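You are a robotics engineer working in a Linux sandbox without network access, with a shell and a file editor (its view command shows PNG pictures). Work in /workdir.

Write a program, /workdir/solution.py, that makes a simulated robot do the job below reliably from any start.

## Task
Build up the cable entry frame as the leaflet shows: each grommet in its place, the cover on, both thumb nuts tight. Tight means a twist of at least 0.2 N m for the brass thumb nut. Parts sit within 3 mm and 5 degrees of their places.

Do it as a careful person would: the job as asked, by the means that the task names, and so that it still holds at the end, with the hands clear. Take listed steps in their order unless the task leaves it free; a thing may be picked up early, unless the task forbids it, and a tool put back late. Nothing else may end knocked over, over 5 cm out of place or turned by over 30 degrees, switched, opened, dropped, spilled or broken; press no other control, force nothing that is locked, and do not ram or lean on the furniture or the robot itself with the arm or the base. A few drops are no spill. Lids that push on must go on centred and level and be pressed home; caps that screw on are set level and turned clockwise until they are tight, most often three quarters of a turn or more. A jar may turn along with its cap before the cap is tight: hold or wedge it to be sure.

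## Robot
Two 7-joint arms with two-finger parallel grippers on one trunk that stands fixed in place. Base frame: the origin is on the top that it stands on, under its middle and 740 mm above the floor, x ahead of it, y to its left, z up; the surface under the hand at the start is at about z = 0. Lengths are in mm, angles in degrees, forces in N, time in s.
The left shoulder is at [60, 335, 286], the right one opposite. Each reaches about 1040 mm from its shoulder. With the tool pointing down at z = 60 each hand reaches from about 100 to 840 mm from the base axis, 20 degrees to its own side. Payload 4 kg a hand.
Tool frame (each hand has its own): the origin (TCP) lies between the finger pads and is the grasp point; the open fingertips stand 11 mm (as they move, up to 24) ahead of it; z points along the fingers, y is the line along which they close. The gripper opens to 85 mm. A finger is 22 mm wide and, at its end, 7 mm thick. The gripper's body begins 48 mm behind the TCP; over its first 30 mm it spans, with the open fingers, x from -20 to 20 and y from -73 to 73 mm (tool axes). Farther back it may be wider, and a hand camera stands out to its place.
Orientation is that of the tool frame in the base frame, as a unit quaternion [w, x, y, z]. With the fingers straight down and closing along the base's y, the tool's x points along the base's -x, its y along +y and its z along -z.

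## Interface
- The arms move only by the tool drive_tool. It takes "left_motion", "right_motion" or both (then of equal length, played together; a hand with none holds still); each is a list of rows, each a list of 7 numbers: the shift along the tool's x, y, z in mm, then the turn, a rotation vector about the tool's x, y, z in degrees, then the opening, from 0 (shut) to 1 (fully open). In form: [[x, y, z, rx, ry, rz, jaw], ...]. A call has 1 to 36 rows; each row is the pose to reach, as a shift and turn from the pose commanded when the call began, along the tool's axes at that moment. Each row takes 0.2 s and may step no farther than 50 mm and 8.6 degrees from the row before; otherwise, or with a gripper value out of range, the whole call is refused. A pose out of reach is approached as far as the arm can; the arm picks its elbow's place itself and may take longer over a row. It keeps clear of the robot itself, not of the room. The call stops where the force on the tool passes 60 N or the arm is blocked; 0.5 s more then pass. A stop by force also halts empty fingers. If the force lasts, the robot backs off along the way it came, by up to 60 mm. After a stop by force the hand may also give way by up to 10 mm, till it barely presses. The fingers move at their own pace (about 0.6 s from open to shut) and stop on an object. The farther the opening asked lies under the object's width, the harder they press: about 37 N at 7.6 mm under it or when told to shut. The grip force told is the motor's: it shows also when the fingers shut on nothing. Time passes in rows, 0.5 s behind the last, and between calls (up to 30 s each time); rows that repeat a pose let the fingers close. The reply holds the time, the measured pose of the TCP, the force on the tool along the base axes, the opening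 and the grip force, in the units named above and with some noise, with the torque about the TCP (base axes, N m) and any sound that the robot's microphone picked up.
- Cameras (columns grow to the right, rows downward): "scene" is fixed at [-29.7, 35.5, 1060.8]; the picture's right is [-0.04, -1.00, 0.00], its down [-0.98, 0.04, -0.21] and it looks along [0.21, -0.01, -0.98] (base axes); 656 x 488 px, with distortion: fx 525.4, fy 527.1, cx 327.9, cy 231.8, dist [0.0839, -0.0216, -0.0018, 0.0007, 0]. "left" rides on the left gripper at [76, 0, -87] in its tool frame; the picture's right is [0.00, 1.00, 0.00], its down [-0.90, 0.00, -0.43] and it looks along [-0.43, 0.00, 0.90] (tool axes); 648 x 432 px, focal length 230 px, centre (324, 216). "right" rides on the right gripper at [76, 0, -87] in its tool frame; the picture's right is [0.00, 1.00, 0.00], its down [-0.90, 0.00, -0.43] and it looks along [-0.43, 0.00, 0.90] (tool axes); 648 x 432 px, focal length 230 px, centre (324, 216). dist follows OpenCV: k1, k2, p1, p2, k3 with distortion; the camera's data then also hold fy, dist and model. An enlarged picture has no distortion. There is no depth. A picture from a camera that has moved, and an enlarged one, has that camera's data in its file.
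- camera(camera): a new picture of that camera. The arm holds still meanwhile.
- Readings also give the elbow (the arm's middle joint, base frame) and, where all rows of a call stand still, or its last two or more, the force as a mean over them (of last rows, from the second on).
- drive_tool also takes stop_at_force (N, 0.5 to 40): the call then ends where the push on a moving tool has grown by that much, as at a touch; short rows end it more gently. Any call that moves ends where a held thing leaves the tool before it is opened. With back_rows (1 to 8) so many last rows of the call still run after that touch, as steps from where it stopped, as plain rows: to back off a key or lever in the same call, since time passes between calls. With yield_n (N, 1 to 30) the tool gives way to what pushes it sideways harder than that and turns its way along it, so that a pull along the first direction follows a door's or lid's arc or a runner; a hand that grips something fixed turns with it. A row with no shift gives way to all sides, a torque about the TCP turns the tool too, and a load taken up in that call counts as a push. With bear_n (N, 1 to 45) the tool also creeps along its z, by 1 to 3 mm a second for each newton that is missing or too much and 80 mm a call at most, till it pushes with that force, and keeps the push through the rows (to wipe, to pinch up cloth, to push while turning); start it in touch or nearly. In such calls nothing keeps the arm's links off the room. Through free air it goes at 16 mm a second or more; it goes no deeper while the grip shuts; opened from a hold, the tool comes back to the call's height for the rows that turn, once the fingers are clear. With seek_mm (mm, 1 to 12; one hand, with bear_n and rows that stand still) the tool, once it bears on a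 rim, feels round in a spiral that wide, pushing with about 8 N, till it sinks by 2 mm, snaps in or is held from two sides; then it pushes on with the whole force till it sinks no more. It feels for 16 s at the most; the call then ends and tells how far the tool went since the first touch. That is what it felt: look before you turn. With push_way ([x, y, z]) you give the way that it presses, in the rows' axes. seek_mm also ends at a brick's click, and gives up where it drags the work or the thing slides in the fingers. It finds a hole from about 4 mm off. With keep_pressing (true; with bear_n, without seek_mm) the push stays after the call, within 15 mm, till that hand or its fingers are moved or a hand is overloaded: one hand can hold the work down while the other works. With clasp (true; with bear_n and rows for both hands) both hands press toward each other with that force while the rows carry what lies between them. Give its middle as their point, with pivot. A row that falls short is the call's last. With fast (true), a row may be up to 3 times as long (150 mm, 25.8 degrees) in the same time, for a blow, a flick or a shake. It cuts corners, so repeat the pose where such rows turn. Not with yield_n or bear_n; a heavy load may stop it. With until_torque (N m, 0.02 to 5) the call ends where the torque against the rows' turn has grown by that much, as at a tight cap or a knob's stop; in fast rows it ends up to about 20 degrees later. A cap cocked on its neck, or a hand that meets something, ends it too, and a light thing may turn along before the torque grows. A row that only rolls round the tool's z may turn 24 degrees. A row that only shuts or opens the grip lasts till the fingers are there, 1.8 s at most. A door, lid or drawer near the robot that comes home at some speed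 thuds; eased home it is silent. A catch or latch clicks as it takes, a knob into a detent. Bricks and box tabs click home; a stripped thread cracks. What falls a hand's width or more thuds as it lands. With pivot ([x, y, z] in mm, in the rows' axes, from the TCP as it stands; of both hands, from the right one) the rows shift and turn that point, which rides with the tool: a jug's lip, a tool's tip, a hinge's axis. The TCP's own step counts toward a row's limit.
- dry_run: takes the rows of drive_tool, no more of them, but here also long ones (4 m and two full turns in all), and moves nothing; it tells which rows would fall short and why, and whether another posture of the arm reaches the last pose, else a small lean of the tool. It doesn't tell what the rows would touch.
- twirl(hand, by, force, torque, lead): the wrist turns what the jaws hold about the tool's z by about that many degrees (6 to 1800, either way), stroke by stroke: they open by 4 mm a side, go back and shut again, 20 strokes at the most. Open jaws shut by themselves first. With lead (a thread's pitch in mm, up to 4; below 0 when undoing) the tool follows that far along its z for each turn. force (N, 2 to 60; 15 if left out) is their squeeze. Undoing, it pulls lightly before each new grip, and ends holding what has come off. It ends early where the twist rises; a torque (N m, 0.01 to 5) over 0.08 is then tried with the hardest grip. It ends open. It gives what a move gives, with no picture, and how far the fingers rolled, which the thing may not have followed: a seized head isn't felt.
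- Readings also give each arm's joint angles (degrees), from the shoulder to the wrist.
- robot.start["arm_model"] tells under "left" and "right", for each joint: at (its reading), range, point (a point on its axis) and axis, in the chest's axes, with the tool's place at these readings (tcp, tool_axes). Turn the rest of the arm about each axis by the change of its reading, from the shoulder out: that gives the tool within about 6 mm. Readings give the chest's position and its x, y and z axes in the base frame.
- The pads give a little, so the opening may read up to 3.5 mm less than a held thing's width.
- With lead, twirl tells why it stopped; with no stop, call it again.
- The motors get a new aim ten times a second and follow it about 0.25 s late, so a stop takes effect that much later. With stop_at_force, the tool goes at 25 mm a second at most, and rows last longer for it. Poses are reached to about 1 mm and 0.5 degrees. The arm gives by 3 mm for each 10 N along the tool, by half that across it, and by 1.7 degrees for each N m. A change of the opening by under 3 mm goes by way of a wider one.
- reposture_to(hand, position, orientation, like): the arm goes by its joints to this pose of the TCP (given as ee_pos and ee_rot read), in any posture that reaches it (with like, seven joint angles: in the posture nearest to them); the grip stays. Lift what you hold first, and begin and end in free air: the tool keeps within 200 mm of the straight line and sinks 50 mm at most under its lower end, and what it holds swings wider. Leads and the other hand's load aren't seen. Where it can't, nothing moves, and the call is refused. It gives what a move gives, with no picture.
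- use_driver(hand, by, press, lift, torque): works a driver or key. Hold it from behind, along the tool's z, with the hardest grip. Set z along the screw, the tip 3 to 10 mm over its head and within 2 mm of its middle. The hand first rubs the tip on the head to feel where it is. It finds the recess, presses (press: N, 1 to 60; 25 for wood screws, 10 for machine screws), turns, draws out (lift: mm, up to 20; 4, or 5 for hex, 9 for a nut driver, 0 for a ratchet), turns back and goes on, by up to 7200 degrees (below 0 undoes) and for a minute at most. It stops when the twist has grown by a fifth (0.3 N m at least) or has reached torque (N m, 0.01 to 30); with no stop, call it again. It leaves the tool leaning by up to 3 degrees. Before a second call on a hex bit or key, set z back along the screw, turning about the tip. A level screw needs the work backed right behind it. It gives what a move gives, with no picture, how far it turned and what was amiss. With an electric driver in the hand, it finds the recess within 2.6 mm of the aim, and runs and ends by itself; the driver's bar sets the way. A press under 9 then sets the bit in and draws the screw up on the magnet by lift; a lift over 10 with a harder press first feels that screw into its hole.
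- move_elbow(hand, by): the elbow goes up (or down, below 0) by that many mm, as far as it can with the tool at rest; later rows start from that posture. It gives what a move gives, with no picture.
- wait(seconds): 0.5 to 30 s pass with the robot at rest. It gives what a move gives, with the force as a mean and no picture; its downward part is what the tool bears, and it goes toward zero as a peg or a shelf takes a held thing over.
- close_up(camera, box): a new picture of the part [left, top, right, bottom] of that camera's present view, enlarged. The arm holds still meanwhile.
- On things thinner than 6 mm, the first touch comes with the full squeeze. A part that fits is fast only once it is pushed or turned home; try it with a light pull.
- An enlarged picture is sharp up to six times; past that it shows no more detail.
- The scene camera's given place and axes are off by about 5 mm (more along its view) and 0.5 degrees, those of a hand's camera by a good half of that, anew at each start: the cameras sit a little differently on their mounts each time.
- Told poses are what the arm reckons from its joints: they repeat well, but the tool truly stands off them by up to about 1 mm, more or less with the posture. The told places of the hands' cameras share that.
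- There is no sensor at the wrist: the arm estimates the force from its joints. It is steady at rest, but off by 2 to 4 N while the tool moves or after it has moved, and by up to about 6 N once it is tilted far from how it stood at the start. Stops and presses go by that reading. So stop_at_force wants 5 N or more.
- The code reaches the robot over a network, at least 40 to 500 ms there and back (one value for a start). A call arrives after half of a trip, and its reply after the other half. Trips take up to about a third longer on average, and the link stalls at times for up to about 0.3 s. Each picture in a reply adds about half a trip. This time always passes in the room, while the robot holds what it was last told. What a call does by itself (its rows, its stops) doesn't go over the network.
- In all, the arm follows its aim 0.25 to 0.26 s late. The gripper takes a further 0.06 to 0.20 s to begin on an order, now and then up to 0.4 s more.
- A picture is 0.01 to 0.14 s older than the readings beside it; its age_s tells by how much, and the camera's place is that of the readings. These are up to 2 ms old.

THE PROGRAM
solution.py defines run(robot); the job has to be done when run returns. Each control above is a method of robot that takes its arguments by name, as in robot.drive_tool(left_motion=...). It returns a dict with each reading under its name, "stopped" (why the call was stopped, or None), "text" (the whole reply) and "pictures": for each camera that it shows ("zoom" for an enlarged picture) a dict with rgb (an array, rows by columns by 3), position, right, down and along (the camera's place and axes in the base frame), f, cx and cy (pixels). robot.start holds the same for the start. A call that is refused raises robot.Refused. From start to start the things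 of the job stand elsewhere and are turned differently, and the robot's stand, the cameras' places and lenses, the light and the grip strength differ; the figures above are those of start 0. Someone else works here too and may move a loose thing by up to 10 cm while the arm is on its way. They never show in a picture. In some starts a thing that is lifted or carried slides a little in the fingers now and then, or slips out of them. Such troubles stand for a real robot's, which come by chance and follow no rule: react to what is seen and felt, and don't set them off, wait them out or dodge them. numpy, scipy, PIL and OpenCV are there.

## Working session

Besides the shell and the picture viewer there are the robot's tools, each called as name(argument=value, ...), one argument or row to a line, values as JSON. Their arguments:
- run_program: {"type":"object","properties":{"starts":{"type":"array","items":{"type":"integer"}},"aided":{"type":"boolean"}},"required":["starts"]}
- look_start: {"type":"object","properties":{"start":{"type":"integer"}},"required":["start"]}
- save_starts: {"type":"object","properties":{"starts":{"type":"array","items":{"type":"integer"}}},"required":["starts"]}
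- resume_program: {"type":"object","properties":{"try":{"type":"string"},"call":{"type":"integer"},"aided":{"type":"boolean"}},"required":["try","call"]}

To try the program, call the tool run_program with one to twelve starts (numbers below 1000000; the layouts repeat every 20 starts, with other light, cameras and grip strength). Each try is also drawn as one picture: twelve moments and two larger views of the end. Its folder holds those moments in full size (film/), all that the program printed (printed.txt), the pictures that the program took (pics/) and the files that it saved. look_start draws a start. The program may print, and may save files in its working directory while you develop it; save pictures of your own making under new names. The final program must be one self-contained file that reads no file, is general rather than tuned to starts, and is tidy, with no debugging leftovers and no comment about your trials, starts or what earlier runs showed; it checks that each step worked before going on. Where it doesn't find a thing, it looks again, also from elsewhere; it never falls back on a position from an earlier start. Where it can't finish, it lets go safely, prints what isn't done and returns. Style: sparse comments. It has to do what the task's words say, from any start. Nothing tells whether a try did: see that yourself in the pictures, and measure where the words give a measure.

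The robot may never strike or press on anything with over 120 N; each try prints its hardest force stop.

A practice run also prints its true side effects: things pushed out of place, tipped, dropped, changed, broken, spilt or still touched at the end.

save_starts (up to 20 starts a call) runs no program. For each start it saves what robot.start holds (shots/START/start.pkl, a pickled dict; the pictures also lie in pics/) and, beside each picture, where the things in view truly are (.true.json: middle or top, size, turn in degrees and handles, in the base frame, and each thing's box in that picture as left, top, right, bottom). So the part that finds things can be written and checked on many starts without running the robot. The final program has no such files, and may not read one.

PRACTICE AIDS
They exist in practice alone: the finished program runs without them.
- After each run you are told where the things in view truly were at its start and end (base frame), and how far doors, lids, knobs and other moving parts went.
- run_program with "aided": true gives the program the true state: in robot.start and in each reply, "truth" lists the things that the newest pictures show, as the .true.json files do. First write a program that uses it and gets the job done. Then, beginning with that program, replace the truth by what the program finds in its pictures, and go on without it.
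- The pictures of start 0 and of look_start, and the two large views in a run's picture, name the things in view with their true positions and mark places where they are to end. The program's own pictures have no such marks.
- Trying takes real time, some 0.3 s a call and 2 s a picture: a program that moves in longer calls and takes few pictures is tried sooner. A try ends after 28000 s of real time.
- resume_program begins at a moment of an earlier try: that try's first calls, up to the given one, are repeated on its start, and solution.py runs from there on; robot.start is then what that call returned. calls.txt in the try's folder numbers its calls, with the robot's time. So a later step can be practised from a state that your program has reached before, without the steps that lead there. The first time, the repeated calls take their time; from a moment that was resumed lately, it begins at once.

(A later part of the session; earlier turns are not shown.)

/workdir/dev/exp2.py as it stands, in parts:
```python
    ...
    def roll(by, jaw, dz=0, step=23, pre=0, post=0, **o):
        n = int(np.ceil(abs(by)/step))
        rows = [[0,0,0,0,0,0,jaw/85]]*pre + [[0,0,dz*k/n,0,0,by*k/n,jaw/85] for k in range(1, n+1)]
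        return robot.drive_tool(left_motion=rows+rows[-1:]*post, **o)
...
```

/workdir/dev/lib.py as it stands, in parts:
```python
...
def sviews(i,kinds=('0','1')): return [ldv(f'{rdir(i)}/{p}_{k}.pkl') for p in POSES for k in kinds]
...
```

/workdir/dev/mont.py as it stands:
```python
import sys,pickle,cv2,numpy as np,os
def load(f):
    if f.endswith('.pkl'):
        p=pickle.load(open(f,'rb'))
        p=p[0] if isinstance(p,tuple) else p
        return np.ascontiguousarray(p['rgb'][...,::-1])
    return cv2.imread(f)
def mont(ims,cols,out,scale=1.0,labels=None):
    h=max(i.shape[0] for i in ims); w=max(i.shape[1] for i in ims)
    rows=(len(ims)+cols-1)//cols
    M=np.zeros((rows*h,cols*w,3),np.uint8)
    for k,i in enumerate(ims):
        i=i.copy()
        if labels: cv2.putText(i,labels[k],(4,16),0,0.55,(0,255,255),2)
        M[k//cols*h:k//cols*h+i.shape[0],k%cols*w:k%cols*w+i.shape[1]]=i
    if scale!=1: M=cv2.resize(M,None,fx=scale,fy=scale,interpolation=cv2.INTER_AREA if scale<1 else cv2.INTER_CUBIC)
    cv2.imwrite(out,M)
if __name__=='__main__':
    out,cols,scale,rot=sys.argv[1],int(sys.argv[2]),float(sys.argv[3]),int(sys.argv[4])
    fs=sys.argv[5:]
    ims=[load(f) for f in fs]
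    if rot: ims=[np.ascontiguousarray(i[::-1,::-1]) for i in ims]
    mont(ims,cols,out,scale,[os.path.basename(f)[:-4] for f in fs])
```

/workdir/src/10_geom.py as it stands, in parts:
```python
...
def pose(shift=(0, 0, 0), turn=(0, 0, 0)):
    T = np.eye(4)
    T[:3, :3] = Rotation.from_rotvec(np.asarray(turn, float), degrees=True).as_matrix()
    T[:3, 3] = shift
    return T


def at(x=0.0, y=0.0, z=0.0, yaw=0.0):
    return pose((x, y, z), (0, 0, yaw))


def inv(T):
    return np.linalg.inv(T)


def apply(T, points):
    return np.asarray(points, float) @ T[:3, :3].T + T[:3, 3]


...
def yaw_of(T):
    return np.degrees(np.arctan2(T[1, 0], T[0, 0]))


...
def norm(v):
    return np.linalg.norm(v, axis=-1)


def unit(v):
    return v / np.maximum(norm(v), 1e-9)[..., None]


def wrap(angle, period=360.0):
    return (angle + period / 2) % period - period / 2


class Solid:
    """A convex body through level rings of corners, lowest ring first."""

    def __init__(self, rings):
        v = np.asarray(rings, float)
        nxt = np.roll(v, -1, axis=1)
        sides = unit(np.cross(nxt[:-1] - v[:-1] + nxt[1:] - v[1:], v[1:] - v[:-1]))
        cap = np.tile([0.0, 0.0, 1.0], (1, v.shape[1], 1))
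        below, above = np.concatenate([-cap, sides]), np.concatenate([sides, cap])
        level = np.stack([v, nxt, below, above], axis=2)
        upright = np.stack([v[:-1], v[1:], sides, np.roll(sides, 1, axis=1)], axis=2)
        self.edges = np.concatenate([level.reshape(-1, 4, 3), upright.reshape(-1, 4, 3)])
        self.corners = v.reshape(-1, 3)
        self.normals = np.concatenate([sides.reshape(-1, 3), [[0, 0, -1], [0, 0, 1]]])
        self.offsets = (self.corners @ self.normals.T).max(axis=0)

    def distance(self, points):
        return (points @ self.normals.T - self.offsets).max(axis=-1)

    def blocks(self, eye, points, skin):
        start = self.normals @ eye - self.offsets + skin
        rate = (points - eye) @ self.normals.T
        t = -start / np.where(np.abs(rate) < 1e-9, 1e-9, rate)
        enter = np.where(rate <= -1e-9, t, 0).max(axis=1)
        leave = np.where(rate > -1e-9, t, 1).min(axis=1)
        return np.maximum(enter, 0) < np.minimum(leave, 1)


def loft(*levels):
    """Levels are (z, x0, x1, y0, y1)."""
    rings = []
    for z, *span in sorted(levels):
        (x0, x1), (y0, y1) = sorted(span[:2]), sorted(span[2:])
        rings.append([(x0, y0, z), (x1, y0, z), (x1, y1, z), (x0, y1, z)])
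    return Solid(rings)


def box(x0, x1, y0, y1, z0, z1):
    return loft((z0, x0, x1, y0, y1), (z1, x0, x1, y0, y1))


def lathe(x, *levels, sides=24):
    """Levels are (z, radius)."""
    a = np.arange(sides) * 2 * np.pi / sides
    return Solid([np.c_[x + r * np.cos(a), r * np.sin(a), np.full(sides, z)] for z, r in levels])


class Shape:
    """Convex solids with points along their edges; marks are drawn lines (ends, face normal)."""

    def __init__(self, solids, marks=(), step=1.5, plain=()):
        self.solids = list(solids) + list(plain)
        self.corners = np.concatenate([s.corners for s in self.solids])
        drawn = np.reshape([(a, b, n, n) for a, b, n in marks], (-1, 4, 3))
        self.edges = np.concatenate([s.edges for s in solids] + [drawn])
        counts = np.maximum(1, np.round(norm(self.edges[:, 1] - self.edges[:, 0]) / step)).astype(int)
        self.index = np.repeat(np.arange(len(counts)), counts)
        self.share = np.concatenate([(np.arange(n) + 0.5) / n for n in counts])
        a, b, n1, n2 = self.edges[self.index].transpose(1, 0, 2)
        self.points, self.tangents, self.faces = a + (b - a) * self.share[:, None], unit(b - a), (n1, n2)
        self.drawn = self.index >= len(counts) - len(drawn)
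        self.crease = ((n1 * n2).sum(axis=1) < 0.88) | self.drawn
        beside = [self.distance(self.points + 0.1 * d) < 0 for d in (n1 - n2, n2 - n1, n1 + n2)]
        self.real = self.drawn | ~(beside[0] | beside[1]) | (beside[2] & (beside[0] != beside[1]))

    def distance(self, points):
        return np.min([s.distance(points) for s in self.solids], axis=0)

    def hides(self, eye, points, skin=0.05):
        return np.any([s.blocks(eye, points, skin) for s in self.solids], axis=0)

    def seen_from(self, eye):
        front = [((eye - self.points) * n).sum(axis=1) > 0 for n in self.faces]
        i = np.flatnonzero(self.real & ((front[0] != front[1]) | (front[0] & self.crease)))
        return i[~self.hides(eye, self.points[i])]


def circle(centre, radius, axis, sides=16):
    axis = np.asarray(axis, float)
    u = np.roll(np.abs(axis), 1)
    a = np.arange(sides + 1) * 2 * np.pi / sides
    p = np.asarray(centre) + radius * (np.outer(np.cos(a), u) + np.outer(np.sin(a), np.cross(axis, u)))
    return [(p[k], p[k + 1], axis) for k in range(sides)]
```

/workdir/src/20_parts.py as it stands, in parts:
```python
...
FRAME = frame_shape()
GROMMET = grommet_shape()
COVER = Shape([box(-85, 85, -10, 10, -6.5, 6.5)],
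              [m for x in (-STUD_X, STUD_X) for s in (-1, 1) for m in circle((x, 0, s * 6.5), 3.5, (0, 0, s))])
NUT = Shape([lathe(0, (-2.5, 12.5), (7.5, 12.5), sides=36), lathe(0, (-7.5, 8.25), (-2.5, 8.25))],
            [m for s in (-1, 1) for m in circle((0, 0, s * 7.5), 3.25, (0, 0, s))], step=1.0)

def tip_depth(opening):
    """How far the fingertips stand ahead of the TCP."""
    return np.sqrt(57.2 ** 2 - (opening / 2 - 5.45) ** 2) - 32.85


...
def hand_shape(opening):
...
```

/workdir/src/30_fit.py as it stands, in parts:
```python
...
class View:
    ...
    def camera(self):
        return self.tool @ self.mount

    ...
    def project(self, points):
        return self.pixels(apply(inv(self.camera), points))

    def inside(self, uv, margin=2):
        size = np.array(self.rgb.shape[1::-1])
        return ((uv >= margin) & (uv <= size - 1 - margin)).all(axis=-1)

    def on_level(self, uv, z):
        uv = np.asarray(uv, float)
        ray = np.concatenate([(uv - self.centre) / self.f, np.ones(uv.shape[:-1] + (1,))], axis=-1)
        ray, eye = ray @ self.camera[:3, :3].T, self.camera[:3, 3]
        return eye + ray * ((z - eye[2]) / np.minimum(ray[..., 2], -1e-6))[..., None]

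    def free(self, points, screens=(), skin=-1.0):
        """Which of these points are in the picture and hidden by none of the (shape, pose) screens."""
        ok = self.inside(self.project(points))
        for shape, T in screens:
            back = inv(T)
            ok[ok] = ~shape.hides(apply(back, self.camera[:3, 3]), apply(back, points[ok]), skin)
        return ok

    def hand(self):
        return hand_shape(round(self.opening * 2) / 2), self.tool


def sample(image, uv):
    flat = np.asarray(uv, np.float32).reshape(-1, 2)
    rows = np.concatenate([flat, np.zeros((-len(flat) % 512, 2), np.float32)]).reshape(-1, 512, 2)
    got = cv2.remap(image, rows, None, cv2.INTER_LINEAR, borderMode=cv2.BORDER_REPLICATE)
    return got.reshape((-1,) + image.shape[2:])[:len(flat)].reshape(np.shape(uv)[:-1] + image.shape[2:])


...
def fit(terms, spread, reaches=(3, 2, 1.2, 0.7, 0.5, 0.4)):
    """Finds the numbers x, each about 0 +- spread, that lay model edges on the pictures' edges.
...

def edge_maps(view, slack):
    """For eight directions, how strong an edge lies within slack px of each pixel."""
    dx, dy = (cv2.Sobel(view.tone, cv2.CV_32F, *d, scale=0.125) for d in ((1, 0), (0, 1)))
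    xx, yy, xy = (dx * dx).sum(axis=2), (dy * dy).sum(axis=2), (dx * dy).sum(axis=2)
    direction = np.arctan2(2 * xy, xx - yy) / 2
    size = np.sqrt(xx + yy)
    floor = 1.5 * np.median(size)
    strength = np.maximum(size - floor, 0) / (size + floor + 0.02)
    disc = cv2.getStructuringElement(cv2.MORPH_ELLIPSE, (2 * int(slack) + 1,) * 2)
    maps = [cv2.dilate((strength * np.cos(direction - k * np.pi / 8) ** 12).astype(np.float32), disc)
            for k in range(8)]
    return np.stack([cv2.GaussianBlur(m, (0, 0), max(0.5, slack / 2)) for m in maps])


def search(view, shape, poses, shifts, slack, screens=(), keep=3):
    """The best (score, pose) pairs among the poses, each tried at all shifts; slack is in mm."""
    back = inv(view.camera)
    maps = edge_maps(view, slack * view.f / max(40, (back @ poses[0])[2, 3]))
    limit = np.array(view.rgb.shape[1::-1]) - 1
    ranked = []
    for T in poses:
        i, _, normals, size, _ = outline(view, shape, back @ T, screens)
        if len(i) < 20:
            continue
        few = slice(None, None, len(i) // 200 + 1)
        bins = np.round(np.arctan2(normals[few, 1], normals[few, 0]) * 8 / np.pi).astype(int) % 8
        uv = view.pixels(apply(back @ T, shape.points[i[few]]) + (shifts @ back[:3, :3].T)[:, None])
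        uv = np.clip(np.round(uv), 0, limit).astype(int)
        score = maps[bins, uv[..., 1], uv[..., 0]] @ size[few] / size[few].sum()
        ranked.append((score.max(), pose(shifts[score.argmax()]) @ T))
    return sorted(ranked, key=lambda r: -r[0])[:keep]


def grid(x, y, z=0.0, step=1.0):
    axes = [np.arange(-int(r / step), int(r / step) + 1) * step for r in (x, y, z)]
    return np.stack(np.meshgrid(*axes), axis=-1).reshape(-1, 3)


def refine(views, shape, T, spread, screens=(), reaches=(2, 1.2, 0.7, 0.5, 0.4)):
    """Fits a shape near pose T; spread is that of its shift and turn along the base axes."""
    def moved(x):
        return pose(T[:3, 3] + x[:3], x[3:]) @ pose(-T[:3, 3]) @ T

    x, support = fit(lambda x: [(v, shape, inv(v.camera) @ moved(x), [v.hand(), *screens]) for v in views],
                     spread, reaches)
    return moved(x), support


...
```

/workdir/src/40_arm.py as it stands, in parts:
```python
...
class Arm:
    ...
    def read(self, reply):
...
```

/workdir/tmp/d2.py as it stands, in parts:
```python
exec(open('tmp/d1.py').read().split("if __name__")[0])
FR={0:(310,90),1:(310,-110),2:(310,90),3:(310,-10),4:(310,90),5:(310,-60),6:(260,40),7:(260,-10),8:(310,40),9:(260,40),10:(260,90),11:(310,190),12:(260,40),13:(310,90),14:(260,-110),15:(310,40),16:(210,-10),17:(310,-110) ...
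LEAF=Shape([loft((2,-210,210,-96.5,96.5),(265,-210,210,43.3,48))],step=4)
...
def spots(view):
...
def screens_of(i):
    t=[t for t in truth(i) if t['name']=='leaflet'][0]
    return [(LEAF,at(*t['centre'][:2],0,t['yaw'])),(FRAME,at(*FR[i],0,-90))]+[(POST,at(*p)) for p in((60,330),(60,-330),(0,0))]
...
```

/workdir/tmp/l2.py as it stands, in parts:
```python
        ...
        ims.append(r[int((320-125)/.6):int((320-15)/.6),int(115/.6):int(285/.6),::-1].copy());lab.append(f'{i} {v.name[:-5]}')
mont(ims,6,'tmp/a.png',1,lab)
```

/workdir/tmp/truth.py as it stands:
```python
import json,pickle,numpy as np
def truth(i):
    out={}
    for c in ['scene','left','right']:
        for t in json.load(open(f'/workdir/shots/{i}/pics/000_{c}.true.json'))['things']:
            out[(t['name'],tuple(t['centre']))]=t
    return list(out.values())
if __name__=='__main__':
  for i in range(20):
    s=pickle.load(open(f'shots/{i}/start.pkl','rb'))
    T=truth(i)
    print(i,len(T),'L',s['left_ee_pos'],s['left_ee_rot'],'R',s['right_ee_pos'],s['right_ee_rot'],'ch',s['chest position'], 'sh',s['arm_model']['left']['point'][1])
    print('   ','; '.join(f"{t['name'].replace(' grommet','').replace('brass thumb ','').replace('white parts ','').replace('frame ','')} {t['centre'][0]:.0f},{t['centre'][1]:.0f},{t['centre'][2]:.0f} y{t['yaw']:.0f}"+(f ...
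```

```bash
cd /workdir && cat > tmp/d3.py <<'E'
exec(open('tmp/d2.py').read().split("\nif __name__")[0])
ims=[]
i=6
for v in sviews(i)[2:6]:
    c=spots(v);P=np.array([p for _,p in c]);ok=v.free(P,screens_of(i));im=v.rgb[...,::-1].copy()
    for (s,p),o,u in zip(c,ok,v.project(P)):
        u=tuple(int(x) for x in u);cv2.circle(im,u,3,(0,255,0) if o else (0,0,255),-1)
        if o: cv2.putText(im,'%.2f'%s,u,0,.4,(0,255,255))
    ims.append(im)
mont(ims,2,'tmp/a.png')
E
python3 tmp/d3.py
```

```text
(no output)
```

View /workdir/tmp/a.png

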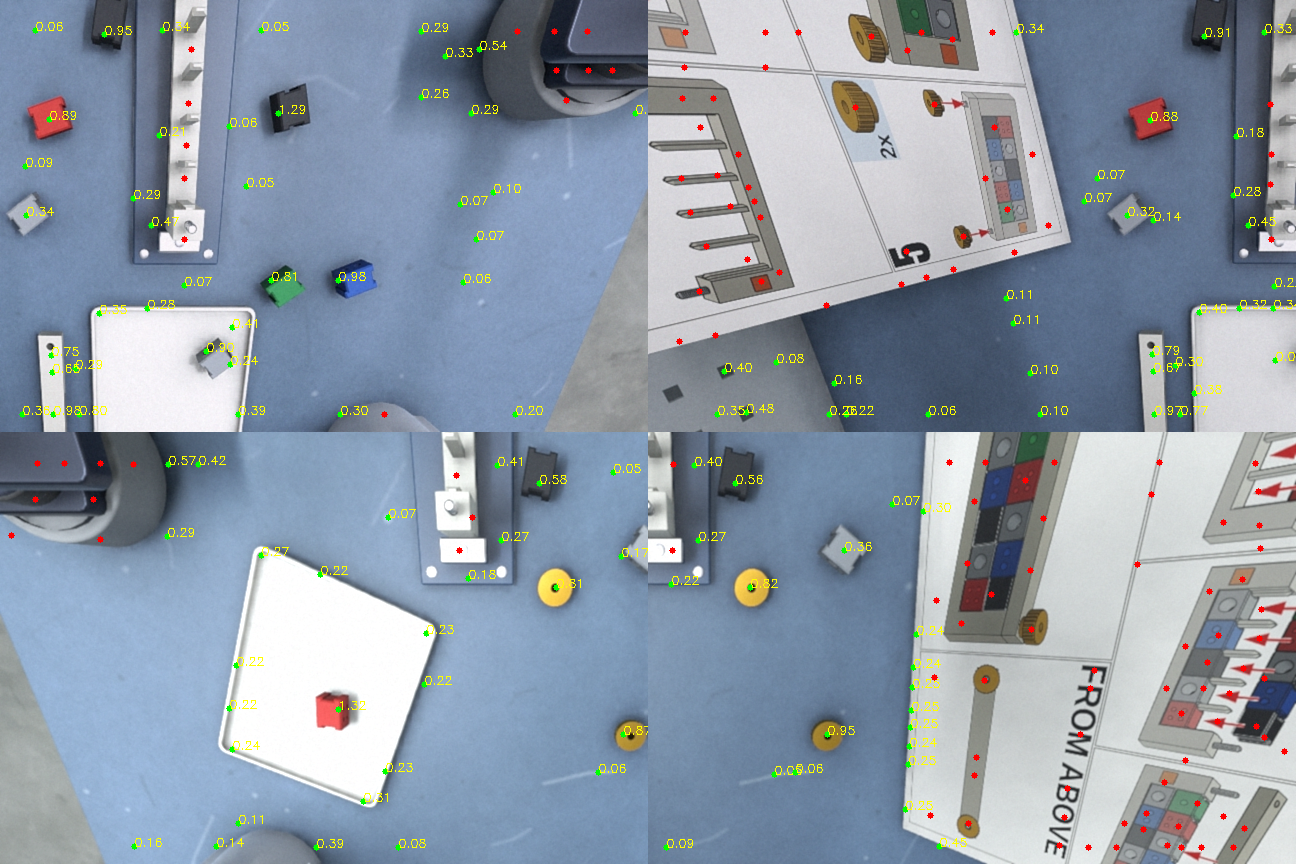

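```bash
cd /workdir && python3 - <<'E'
s=open('src/10_geom.py').read()
a=s.index('class Solid:'); b=s.index('def loft(')
s=s[:a]+'''class Solid:
    """A convex body through level rings of corners, lowest ring first."""

    def __init__(self, rings):
        v = np.asarray(rings, float)
        nxt = np.roll(v, -1, axis=1)
        sides = unit(np.cross(nxt[:-1] - v[:-1] + nxt[1:] - v[1:], v[1:] - v[:-1]))
        cap = np.tile([0.0, 0.0, 1.0], (1, v.shape[1], 1))
        below, above = np.concatenate([-cap, sides]), np.concatenate([sides, cap])
        level = np.stack([v, nxt, below, above], axis=2)
        upright = np.stack([v[:-1], v[1:], sides, np.roll(sides, 1, axis=1)], axis=2)
        self.edges = np.concatenate([level.reshape(-1, 4, 3), upright.reshape(-1, 4, 3)])
        self.corners = v.reshape(-1, 3)
        normals = np.concatenate([sides.reshape(-1, 3), [[0, 0, -1], [0, 0, 1]]])
        self.normals = np.unique(normals.round(6), axis=0)
        self.offsets = (self.corners @ self.normals.T).max(axis=0)


'''+s[b:]
a=s.index('class Shape:'); b=s.index('def circle(')
s=s[:a]+'''class Shape:
    """Convex solids with points along their edges.

    Marks are drawn lines (ends, face normal); plain solids have no edges to look for.
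    """

    def __init__(self, solids, marks=(), step=1.5, plain=()):
        bodies = [*solids, *plain]
        self.corners, self.normals, self.offsets = (np.concatenate([getattr(s, key) for s in bodies])
                                                    for key in ("corners", "normals", "offsets"))
        self.first = np.cumsum([0] + [len(s.offsets) for s in bodies[:-1]])
        self.low, self.high = self.corners.min(axis=0), self.corners.max(axis=0)
        drawn = np.reshape([(a, b, n, n) for a, b, n in marks], (-1, 4, 3))
        edges = np.concatenate([s.edges for s in solids] + [drawn])
        counts = np.maximum(1, np.round(norm(edges[:, 1] - edges[:, 0]) / step)).astype(int)
        index = np.repeat(np.arange(len(counts)), counts)
        share = np.concatenate([(np.arange(n) + 0.5) / n for n in counts])
        a, b, n1, n2 = edges[index].transpose(1, 0, 2)
        self.points, self.tangents, self.faces = a + (b - a) * share[:, None], unit(b - a), (n1, n2)
        is_mark = index >= len(counts) - len(drawn)
        self.crease = ((n1 * n2).sum(axis=1) < 0.88) | is_mark
        beside = [self.distance(self.points + 0.1 * d) < 0 for d in (n1 - n2, n2 - n1, n1 + n2)]
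        self.real = is_mark | ~(beside[0] | beside[1]) | (beside[2] & (beside[0] != beside[1]))
        self.skin = np.concatenate([self.corners, self.points[::max(1, round(4 / step))]])

    def distance(self, points):
        return np.maximum.reduceat(points @ self.normals.T - self.offsets, self.first, axis=-1).min(axis=-1)

    def gap(self, points, most):
        """The least distance of the points from the shape, if it is under most."""
        near = points[((points > self.low - most) & (points < self.high + most)).all(axis=1)]
        return self.distance(near).min(initial=most)

    def hides(self, eye, points, skin=0.05):
        start = self.normals @ eye - self.offsets + skin
        rate = (points - eye) @ self.normals.T
        t = -start / np.where(np.abs(rate) < 1e-9, 1e-9, rate)
        enter = np.maximum.reduceat(np.where(rate <= -1e-9, t, 0), self.first, axis=1)
        leave = np.minimum.reduceat(np.where(rate > -1e-9, t, 1), self.first, axis=1)
        return (np.maximum(enter, 0) < np.minimum(leave, 1)).any(axis=1)

    def seen_from(self, eye):
        front = [((eye - self.points) * n).sum(axis=1) > 0 for n in self.faces]
        i = np.flatnonzero(self.real & ((front[0] != front[1]) | (front[0] & self.crease)))
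        return i[~self.hides(eye, self.points[i])]


@dataclass(eq=False)
class Thing:
    shape: Shape
    pose: np.ndarray
    kind: str = ""

    @property
    def place(self):
        return self.pose[:3, 3]

    @property
    def corners(self):
        return apply(self.pose, self.shape.corners)

    def to(self, T):
        return Thing(self.shape, T, self.kind)

    def gap(self, other, most=30.0):
        T = inv(self.pose) @ other.pose
        corners = apply(T, other.shape.corners)
        if (corners.min(axis=0) > self.shape.high + most).any() or (corners.max(axis=0) < self.shape.low - most).any():
            return most
        most = self.shape.gap(apply(T, other.shape.skin), most)
        return other.shape.gap(apply(inv(T), self.shape.skin), max(most, 0.0)) if most > 0 else most


'''+s[b:]
s=s.replace('''def inv(T):
    return np.linalg.inv(T)
''','''def inv(T):
    return np.linalg.inv(T)
''')
open('src/10_geom.py','w').write(s)

s=open('src/20_parts.py').read()
s=s.replace('''def tip_depth(opening):''','''TRAY = Shape([box(-85, 85, s * 67, s * 70, 0, 11) for s in (-1, 1)]
             + [box(s * 82, s * 85, -70, 70, 0, 11) for s in (-1, 1)], step=3.0, plain=[box(-82, 82, -67, 67, 0, 4)])
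LEAFLET = Shape([loft((2, -210, 210, -95.5, 40), (265, -210, 210, 44.3, 48))], step=4.0,
                plain=[loft((0, -208, 208, 0, 96.5), (262, -208, 208, 44.3, 48))])
SHEET = pose((0, -96.5, 0), (62, 0, 0))
ARM_BASE = Shape([lathe(0, (0, 50), (340, 50), sides=12)], step=8.0)
TRUNK = Shape([lathe(0, (0, 68), (50, 68), sides=12), lathe(0, (50, 55), (400, 55), sides=12)], step=8.0)
WALL = Shape([box(0, 100, -900, 900, 0, 700)], step=50.0)

RESTS = {GROMMET: [(pose(), 180), (pose(turn=(90, 0, 0)), 180), (pose(turn=(0, 90, 0)), 180)],
         NUT: [(pose(), 0), (pose(turn=(180, 0, 0)), 0), (pose(turn=(90, 0, 0)), 360)],
         COVER: [(pose(), 180), (pose(turn=(90, 0, 0)), 180)]}


def tip_depth(opening):''')
open('src/20_parts.py','w').write(s)

s=open('src/30_fit.py').read()
s=s.replace('''        """Which of these points are in the picture and hidden by none of the (shape, pose) screens."""
        ok = self.inside(self.project(points))
        for shape, T in screens:
            back = inv(T)
            ok[ok] = ~shape.hides(apply(back, self.camera[:3, 3]), apply(back, points[ok]), skin)
        return ok
''','''        """Which of these points are in the picture and hidden by none of the screens."""
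        ok = self.inside(self.project(points))
        for thing in screens:
            back = inv(thing.pose)
            ok[ok] = ~thing.shape.hides(apply(back, self.camera[:3, 3]), apply(back, points[ok]), skin)
        return ok

    def screens(self, things, points, margin=12.0):
        """Those of the things, and the hand, that may hide something near the points."""
        uv = self.project(points)
        edge = margin * self.f / norm(points - self.camera[:3, 3]).min()
        boxes = [(t, self.project(t.corners)) for t in [*things, self.hand()]]
        return [t for t, box in boxes
                if (box.max(axis=0) > uv.min(axis=0) - edge).all() and (box.min(axis=0) < uv.max(axis=0) + edge).all()]
''')
s=s.replace("return hand_shape(round(self.opening * 2) / 2), self.tool","return Thing(hand_shape(round(self.opening * 2) / 2), self.tool)")
s=s.replace("def edge_maps(view, slack):","@lru_cache(4)\ndef edge_maps(view, slack):")
s=s.replace("maps = edge_maps(view, slack * view.f / max(40, (back @ poses[0])[2, 3]))","maps = edge_maps(view, round(2 * slack * view.f / max(40, (back @ poses[0])[2, 3])) / 2)")
s=s.replace('''    x, support = fit(lambda x: [(v, shape, inv(v.camera) @ moved(x), [v.hand(), *screens]) for v in views],
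                     spread, reaches)''','''    shown = [(v, inv(v.camera), v.screens(screens, apply(T, shape.corners))) for v in views]
    x, support = fit(lambda x: [(v, shape, back @ moved(x), near) for v, back, near in shown], spread, reaches)''')
open('src/30_fit.py','w').write(s)
E
cat > src/35_find.py <<'E'


# ---------------------------------------------------------------- finding things on the bench

CORNER, SPAN = np.array([-60.0, -740.0]), (840, 1480)


def from_above(view, image, z, step):
    """A picture laid on the level z, with columns along x and rows along y, and what of it is seen."""
    lens = np.array([[view.f, 0, view.centre[0]], [0, view.f, view.centre[1]], [0, 0, 1]])
    level = np.array([[step, 0, CORNER[0]], [0, step, CORNER[1]], [0, 0, z], [0, 0, 1]])
    warp = dict(M=lens @ inv(view.camera)[:3] @ level, dsize=tuple(s // step for s in SPAN),
                flags=cv2.INTER_LINEAR | cv2.WARP_INVERSE_MAP)
    seen = cv2.warpPerspective(np.ones(image.shape[:2], np.uint8), **warp)
    return cv2.warpPerspective(image, borderMode=cv2.BORDER_REPLICATE, **warp), cv2.erode(seen, np.ones((5, 5))) > 0


def peaks(score, apart, least):
    """Cells and places of the local maxima in a map of 2 mm cells, highest first."""
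    cells = np.argwhere((score == ndimage.maximum_filter(score, apart)) & (score > least))
    return [(tuple(c), CORNER + 2 * c[::-1]) for c in cells[np.argsort(-score[tuple(cells.T)])]]


def edge_field(views, z):
    """The edges on the level z, as the cosine and sine of their doubled direction."""
    total, count = 0, 0
    for view in views:
        tone, seen = from_above(view, view.tone, z, 1)
        dx, dy = (cv2.Sobel(tone, cv2.CV_32F, *d, scale=0.125) for d in ((1, 0), (0, 1)))
        doubled = np.dstack([(dy * dy - dx * dx).sum(axis=2), -2 * (dx * dy).sum(axis=2)])
        size = np.sqrt(norm(doubled))
        floor = 1.5 * np.median(size[seen])
        total += unit(doubled) * (seen * np.maximum(size - floor, 0) / (size + floor + 0.02))[..., None]
        count += seen
    field = cv2.GaussianBlur((total / np.maximum(count, 1)[..., None]).astype(np.float32), (0, 0), 1.3)
    return cv2.split(field[::2, ::2])


def rectangle(length, width):
    corners = np.array([(-1, -1), (1, -1), (1, 1), (-1, 1)]) * (length / 2, width / 2)
    return [(a, b, 1) for a, b in zip(corners, np.roll(corners, -1, axis=0))]


def match_lines(field, lines, yaws, count):
    """The poses on the bench at which the lines (ends, weight) lie best on edges."""
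    size = int(max(norm(np.array(line[:2])).max() for line in lines) / 2) + 2
    best, which = np.zeros_like(field[0]), np.zeros_like(field[0])
    for yaw in yaws:
        kernel = np.zeros((2, 2 * size + 1, 2 * size + 1), np.float32)
        for *ends, weight in lines:
            a, b = ends @ at(yaw=yaw)[:2, :2].T
            cells = np.round(np.linspace(a, b, int(2 * norm(b - a))) / 2).astype(int) + size
            doubled = 2 * np.arctan2(*(b - a)[::-1])
            for part, value in zip(kernel, (np.cos(doubled), np.sin(doubled))):
                np.add.at(part, (cells[:, 1], cells[:, 0]), weight * value)
        score = sum(cv2.filter2D(f, -1, k, borderType=cv2.BORDER_CONSTANT) for f, k in zip(field, kernel))
        which[score > best] = yaw
        best = np.maximum(best, score)
    return [at(*place, 0, which[cell]) for cell, place in peaks(best, 15, 0)[:count]]


def spots(view):
    """Places where something of a part's size stands out from all that lies round it."""
    rgb, seen = from_above(view, cv2.GaussianBlur(view.rgb, (0, 0), 1.2), 12, 2)
    tone = np.log(cv2.medianBlur(rgb, 5).astype(np.float32) + 25)
    steps = [np.round([13 * np.cos(a), 13 * np.sin(a)]).astype(int) for a in np.arange(16) * np.pi / 8]
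    unlike = np.sort([norm(np.roll(tone, s, (0, 1)) - tone) for s in steps], axis=0)[2:5].mean(axis=0)
    score = cv2.GaussianBlur(np.minimum(unlike, 0.3), (0, 0), 3.5) * cv2.erode(seen.astype(np.uint8), np.ones((9, 9)))
    return [(float(score[cell]), np.r_[place, 12]) for cell, place in peaks(score, 9, 0.08)]
E
cat > tmp/d2.py <<'E'
exec(open('dev/lib.py').read())
import time
FR={0:(310,90),1:(310,-110),2:(310,90),3:(310,-10),4:(310,90),5:(310,-60),6:(260,40),7:(260,-10),8:(310,40),9:(260,40),10:(260,90),11:(310,190),12:(260,40),13:(310,90),14:(260,-110),15:(310,40),16:(210,-10),17:(310,-110),18:(310,-60),19:(310,-60)}
def tp(i,name):
    t=[t for t in truth(i) if name in t['name']][0]; return at(*t['centre'],t['yaw'])
def screens_of(i):
    return [Thing(LEAFLET,at(z=-133)@tp(i,'leaflet')),Thing(FRAME,at(*FR[i],0,-90)),Thing(TRUNK,pose())]+[Thing(ARM_BASE,at(*p)) for p in((60,330),(60,-330))]
if __name__=='__main__':
  for i in range(int(sys.argv[1]), int(sys.argv[2])):
    vs = sviews(i); T = [t for t in truth(i) if 'grommet' in t['name'] or 'nut' in t['name']]; t0 = time.time()
    best = {k: (0,0) for k in range(len(T))}; false = []
    for v in vs:
        c = spots(v)
        if not c: continue
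        ok = v.free(np.array([p for _,p in c]), screens_of(i)+[Thing(COVER,tp(i,'cover')@at(z=3))])
        for (s, p),o in zip(c,ok):
            if not o or p[0]>FR[i][0]+400 or p[0]<10: continue
            m = [(k,np.hypot(*(t['centre'][:2] - p[:2]))) for k, t in enumerate(T) if np.hypot(*(t['centre'][:2] - p[:2])) < 14]
            if m: best[m[0][0]] = max(best[m[0][0]], (s,m[0][1]))
            else: false.append(s)
    w = sorted(best, key=lambda k: best[k])[:3]
    print(i, ' '.join(f"{T[k]['name'][:5]} {best[k][0]:.2f}" for k in w),'maxoff %.1f'%max(b[1] for b in best.values()), '| false>', [int((np.array(false) > t).sum()) for t in (.08,.1,.12, .15, .2)], '%.1f' % (time.time() - t0))
E
python3 tmp/d2.py 0 10 > tmp/o1.txt & python3 tmp/d2.py 10 20 > tmp/o2.txt; wait; cat tmp/o1.txt tmp/o2.txt
```

```text
0 grey  0.26 grey  0.26 grey  0.27 maxoff 7.6 | false> [84, 80, 73, 65, 40] 1.0
1 grey  0.26 grey  0.27 grey  0.27 maxoff 5.1 | false> [111, 103, 91, 64, 36] 0.9
2 grey  0.26 grey  0.27 grey  0.27 maxoff 8.1 | false> [93, 84, 80, 73, 25] 0.9
3 grey  0.24 grey  0.25 grey  0.26 maxoff 12.5 | false> [114, 107, 93, 65, 27] 0.9
4 grey  0.25 brass 0.25 grey  0.26 maxoff 6.4 | false> [98, 93, 84, 53, 24] 0.9
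5 grey  0.26 grey  0.27 grey  0.27 maxoff 5.1 | false> [106, 105, 100, 72, 30] 0.9
6 grey  0.25 grey  0.25 grey  0.26 maxoff 6.0 | false> [71, 66, 57, 43, 32] 0.9
7 grey  0.25 grey  0.26 grey  0.27 maxoff 11.0 | false> [100, 90, 83, 71, 14] 0.9
8 grey  0.26 grey  0.27 brass 0.27 maxoff 6.1 | false> [83, 79, 74, 65, 33] 0.9
9 grey  0.00 grey  0.25 brass 0.28 maxoff 11.0 | false> [82, 77, 69, 56, 41] 0.9
10 grey  0.26 grey  0.26 brass 0.28 maxoff 10.8 | false> [86, 79, 66, 53, 29] 1.0
11 grey  0.24 grey  0.26 grey  0.26 maxoff 9.1 | false> [96, 94, 89, 73, 30] 0.9
12 grey  0.26 grey  0.27 brass 0.28 maxoff 9.2 | false> [95, 84, 75, 69, 30] 0.9
13 grey  0.26 brass 0.27 grey  0.28 maxoff 5.8 | false> [79, 77, 74, 64, 40] 0.9
14 grey  0.26 grey  0.27 grey  0.28 maxoff 12.2 | false> [95, 90, 74, 60, 39] 0.9
15 grey  0.26 grey  0.26 grey  0.27 maxoff 6.1 | false> [91, 87, 82, 63, 35] 0.9
16 grey  0.26 grey  0.26 grey  0.27 maxoff 7.1 | false> [89, 85, 77, 59, 27] 0.9
17 grey  0.26 grey  0.27 grey  0.27 maxoff 6.3 | false> [103, 88, 86, 74, 33] 0.9
18 grey  0.25 grey  0.26 brass 0.27 maxoff 12.6 | false> [86, 81, 74, 52, 25] 0.9
19 grey  0.25 grey  0.26 grey  0.26 maxoff 7.8 | false> [93, 86, 78, 62, 24] 0.9
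```

```bash
cd /workdir && sed -i 's/for cell, place in peaks(score, 9, 0.08)\]/for cell, place in peaks(score, 9, 0.19)]/; s/return \[(float(score\[cell\]), np.r_\[place, 12\]) for cell, place in/return [np.r_[place, 12] for _, place in/' src/35_find.py && cat >> src/35_find.py <<'E'


def resting(shape, turn):
    """The height of a shape's middle when it lies on a level in this orientation."""
    return -(shape.corners @ turn[2, :3]).min()


def recognise(view, shapes, spot, floor, screens, reach=12.0, tilt=3.0):
    """The (support, thing) that best explains what stands at a spot of the picture."""
    uv, found = view.project(spot), [(0.0, None)]
    near = view.screens(screens, spot[None], 45)
    grain = max(0.7, 1.6 * norm(spot - view.camera[:3, 3]) / view.f)
    for shape in shapes:
        for turn, period in RESTS[shape]:
            place = view.on_level(uv, floor + resting(shape, turn))
            poses = [at(*place, yaw) @ turn for yaw in range(0, period or 1, 15)]
            for score, T in search(view, shape, poses, grid(reach, reach, step=1.25 * grain), grain, near, 2):
                found.append((score, Thing(shape, T)))
    best = (0.0, None)
    for _, thing in sorted(found[1:], key=lambda f: -f[0])[:4]:
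        T, support = refine([view], thing.shape, thing.pose, (3, 3, 1, tilt, tilt, 8), near)
        best = max(best, (support, thing.to(T)), key=lambda b: b[0])
    return best


def top_tone(view, thing):
    """The middling tone of the face that a part turns up."""
    top = -resting(thing.shape, thing.pose) * -1
    points = thing.place + grid(7, 7, step=1.5) + [0, 0, top]
    return np.median(sample(view.tone, view.project(points)), axis=0)
E
cat > tmp/d3.py <<'E'
exec(open('tmp/d2.py').read().split("\nif __name__")[0])
out=[]
for i in range(int(sys.argv[1]), int(sys.argv[2])):
    vs = sviews(i); T = [t for t in truth(i) if 'grommet' in t['name'] or 'nut' in t['name']]; t0 = time.time()
    sc=screens_of(i); trays=[Thing(TRAY,at(*t['centre'][:2],0,t['yaw'])) for t in truth(i) if 'tray' in t['name']]
    for v in vs:
        c = spots(v)
        if not c: continue
        ok = v.free(np.array(c), sc+[Thing(COVER,tp(i,'cover')@at(z=3))])
        for p,o in zip(c,ok):
            if not o or p[0]>FR[i][0]+400 or p[0]<10: continue
            floor=4*any(t.shape.distance(apply(inv(t.pose),[[*p[:2],2]]))[0]<0 for t in trays)
            s,th=recognise(v,(GROMMET,NUT),p,floor,sc)
            if th is None: continue
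            m = [t for t in T if np.hypot(*(t['centre'][:2] - p[:2])) < 14]
            out.append(dict(i=i,v=v.name,p=p,s=s,shape='g' if th.shape is GROMMET else 'n',pose=th.pose,tone=top_tone(v,th),t=m[0] if m else None))
    print(i,time.time()-t0)
pickle.dump(out,open(f'tmp/rec{sys.argv[1]}.pk','wb'))
E
export OMP_NUM_THREADS=1 OPENBLAS_NUM_THREADS=1; python3 tmp/d3.py 0 10 > tmp/o1.txt & python3 tmp/d3.py 10 20 > tmp/o2.txt; wait; cat tmp/o1.txt | tail -3
cat > tmp/d4.py <<'E'
exec(open('dev/lib.py').read())
R=pickle.load(open('tmp/rec0.pk','rb'))+pickle.load(open('tmp/rec10.pk','rb'))
from collections import defaultdict
D=defaultdict(list)
for r in R:
    t=r['t']
    if t is None: D['false'].append(r['s']); continue
    D[t['name']].append(r['s'])
    good=(r['shape']=='n')==('nut' in t['name']) and r['pose'][2,2]>0.9 and (r['shape']=='n' or abs(wrap(yaw_of(r['pose'])-t['yaw'],180))<12)
    e=r['pose'][:3,3]-t['centre']
    D['e'].append(norm(e))
    if not good or norm(e)>5.5: print(r['i'],r['v'],t['name'],t['centre'],t['yaw'],t['tilt'],'->',r['shape'],'%.2f'%r['s'],e,r['pose'][2,:3],'%.0f'%yaw_of(r['pose']))
for k in D: print(k,len(D[k]),np.percentile(D[k],[0,2,10,50,90,98,100]))
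E
python3 tmp/d4.py
```

```text
7 7.79925799369812
8 9.060923099517822
9 10.373943328857422
0 left_out_1 grey grommet [386.0, 454.0, 12.0] 87.0 0 -> g 0.59 [ 0.12 -0.04  0.54] [-1.   -0.   -0.02] -90
1 left_in_0 green grommet [332.0, 129.0, 16.0] 129.0 0 -> g 0.67 [-0.33 -0.35 -1.99] [0.02 1.   0.  ] 129
1 left_in_1 green grommet [332.0, 129.0, 16.0] 129.0 0 -> g 0.68 [-0.32 -0.31 -2.01] [0.02 1.   0.01] 129
1 right_in_1 red grommet [404.0, -257.0, 12.0] 112.0 0 -> g 0.72 [-0.14  1.21  0.57] [-1.   -0.01  0.  ] 29
2 left_in_0 blue grommet [230.0, 97.0, 12.0] 99.0 0 -> g 0.62 [ 0.49 -0.61  0.57] [-1.    0.03 -0.  ] -163
3 left_out_0 grey grommet [230.0, 335.0, 16.0] -150.0 0 -> n 0.76 [-1.54 17.75  0.53] [0. 1. 0.] 0
3 left_in_0 grey grommet [184.0, 115.0, 12.0] 111.0 0 -> g 0.63 [-0.05  0.65  0.48] [-1.    0.05  0.01] -166
3 left_in_1 red grommet [340.0, 137.0, 12.0] -161.0 0 -> g 0.58 [ 0.04  1.4  -2.03] [ 0.02  1.   -0.  ] 19
3 right_in_0 blue grommet [173.0, -49.0, 12.0] -125.0 0 -> g 0.66 [-3.39  1.27 -2.09] [ 0.01  1.   -0.03] 56
4 left_in_0 green grommet [232.0, 193.0, 12.0] -168.0 0 -> g 0.74 [-1.    1.83 -2.01] [-0.04  1.   -0.03] 13
4 left_in_0 red grommet [226.0, 59.0, 12.0] -127.0 0 -> g 0.66 [-1.62  0.77 -2.05] [-0.01  1.   -0.05] 51
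6 left_in_0 red grommet [355.0, 50.0, 12.0] 17.0 0 -> g 0.66 [-0.3  -0.22 -2.07] [0.01 1.   0.05] 17
6 left_in_1 red grommet [355.0, 50.0, 12.0] 17.0 0 -> g 0.67 [-0.28 -0.25 -2.05] [0.   1.   0.05] 17
6 right_out_0 blue grommet [232.0, -358.0, 12.0] 26.0 0 -> g 0.61 [-0.87  1.05 -2.12] [ 0.01  1.   -0.04] 28
7 right_in_0 grey grommet [322.0, -50.0, 12.0] 87.0 0 -> g 0.62 [ 3.42  0.02 -2.03] [ 0.03  1.   -0.03] -2
7 right_in_1 grey grommet [322.0, -50.0, 12.0] 87.0 0 -> g 0.66 [ 3.01  0.45 -1.95] [ 0.02  1.   -0.02] -3
8 left_in_1 red grommet [418.0, -19.0, 12.0] 59.0 0 -> n 0.76 [4.68 7.04 0.46] [-0.    1.    0.01] -31
8 right_in_0 grey grommet [361.0, -39.0, 12.0] 150.0 0 -> g 0.55 [ 1.49  1.13 -1.97] [-0.04  1.   -0.02] 150
8 right_in_1 grey grommet [361.0, -39.0, 12.0] 150.0 0 -> g 0.56 [ 0.5  -0.36 -2.03] [-0.03  1.    0.  ] 150
9 left_in_0 blue grommet [360.0, 200.0, 12.0] 48.0 0 -> n 0.64 [ 4.9  -5.06  0.5 ] [0.   1.   0.02] -132
9 left_in_1 blue grommet [360.0, 200.0, 12.0] 48.0 0 -> n 0.73 [ 7.66 -1.7   0.5 ] [-0.    1.    0.03] -132
9 left_in_1 grey grommet [361.0, 83.0, 12.0] 24.0 0 -> g 0.62 [ 1.42 -0.69 -1.97] [ 0.08  1.   -0.01] 16
10 left_in_0 green grommet [335.0, 111.0, 12.0] -176.0 0 -> g 0.72 [-0.22 -0.78 -2.03] [ 0.04  1.   -0.04] 4
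10 left_in_1 green grommet [335.0, 111.0, 12.0] -176.0 0 -> g 0.70 [-0.31 -0.86 -2.06] [ 0.03  1.   -0.04] 4
11 left_in_1 grey grommet [381.0, 136.0, 12.0] 32.0 0 -> g 0.63 [-1.19  2.03 -1.98] [-0.    1.   -0.01] 123
11 right_in_0 red grommet [353.0, -72.0, 16.0] 27.0 0 -> g 0.61 [ 1.2  -2.12 -2.04] [-0.03  1.   -0.01] 117
11 right_in_1 red grommet [353.0, -72.0, 16.0] 27.0 0 -> g 0.58 [ 1.13 -2.16 -1.98] [-0.03  1.   -0.01] 117
12 left_in_0 grey grommet [351.0, 32.0, 12.0] 162.0 0 -> g 0.64 [-0.64 -0.42 -2.16] [-0.    1.   -0.01] 162
12 left_in_1 grey grommet [351.0, 32.0, 12.0] 162.0 0 -> n 0.73 [2.69 6.18 0.49] [-0.    1.    0.03] -19
13 left_in_0 grey grommet [249.0, 300.0, 16.0] -161.0 0 -> g 0.73 [-0.93  2.89 -1.93] [ 0.02  1.   -0.02] 19
13 right_in_1 grey grommet [370.0, -117.0, 16.0] -1.0 0 -> g 0.61 [-0.03 -2.83 -1.97] [ 0.04  1.   -0.01] 90
14 left_out_0 green grommet [277.0, 300.0, 12.0] 121.0 0 -> g 0.62 [-0.12  0.62 -2.04] [-0.07  1.   -0.01] 122
14 left_in_0 grey grommet [150.0, 128.0, 12.0] 59.0 0 -> g 0.59 [-0.31  1.06 -1.91] [-0.02  1.   -0.01] 59
14 right_in_0 brass thumb nut [189.0, -303.0, 10.0] 152.0 20 -> n 0.62 [-3.38 -1.38  2.55] [-0.    1.    0.01] 135
14 right_out_0 grey grommet [316.0, -367.0, 16.0] 66.0 0 -> g 0.67 [ 0.8  -0.31 -5.94] [ 0.01  1.   -0.  ] 65
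16 left_in_0 grey grommet [191.0, 285.0, 16.0] 67.0 0 -> g 0.66 [-1.21  3.09 -4.47] [0.02 0.   1.  ] 66
16 right_in_0 blue grommet [329.0, -36.0, 12.0] 176.0 0 -> g 0.74 [-0.12 -0.25 -2.1 ] [ 0.03  1.   -0.06] -4
16 right_in_1 blue grommet [329.0, -36.0, 12.0] 176.0 0 -> g 0.74 [-0.03 -0.2  -2.07] [ 0.03  1.   -0.06] -4
18 right_in_1 black grommet [383.0, -140.0, 12.0] 62.0 0 -> g 0.72 [ 0.55 -0.49 -1.98] [-0.01  1.    0.03] 62
18 right_out_0 red grommet [304.0, -420.0, 12.0] 46.0 0 -> g 0.67 [ 2.2  -0.43 -1.92] [-0.04  1.   -0.03] 136
18 right_out_1 red grommet [304.0, -420.0, 12.0] 46.0 0 -> g 0.66 [ 0.69 -0.39 -2.08] [-0.02  1.    0.05] 46
19 left_in_0 black grommet [259.0, 219.0, 16.0] -15.0 0 -> g 0.68 [-0.6   3.95 -4.47] [0.   0.01 1.  ] 165
19 left_in_0 red grommet [233.0, 16.0, 12.0] -56.0 0 -> g 0.62 [-1.02  0.78 -2.08] [-0.    1.   -0.05] 124
19 left_in_1 black grommet [259.0, 219.0, 16.0] -15.0 0 -> g 0.69 [-0.53  3.87 -4.48] [ 0. -0.  1.] 165
19 right_out_0 grey grommet [166.0, -358.0, 12.0] -95.0 0 -> g 0.62 [-0.17 -0.13 -2.05] [0.   1.   0.02] 84
19 right_out_1 black grommet [294.0, -435.0, 12.0] -135.0 0 -> g 0.68 [ 1.6  -0.91 -2.02] [-0.06  1.    0.05] 45
grey grommet 82 [0.52 0.54 0.56 0.65 0.72 0.74 0.76]
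e 355 [ 0.39  0.46  0.6   1.14  2.52  5.91 17.82]
false 728 [0.19 0.23 0.27 0.47 0.66 0.8  1.  ]
blue grommet 52 [0.57 0.61 0.62 0.67 0.73 0.74 0.76]
green grommet 31 [0.61 0.62 0.63 0.7  0.74 0.8  0.82]
red grommet 58 [0.56 0.56 0.58 0.67 0.73 0.74 0.76]
black grommet 66 [0.59 0.62 0.63 0.69 0.77 0.79 0.8 ]
brass thumb nut 66 [0.56 0.59 0.66 0.79 1.   1.   1.  ]
```

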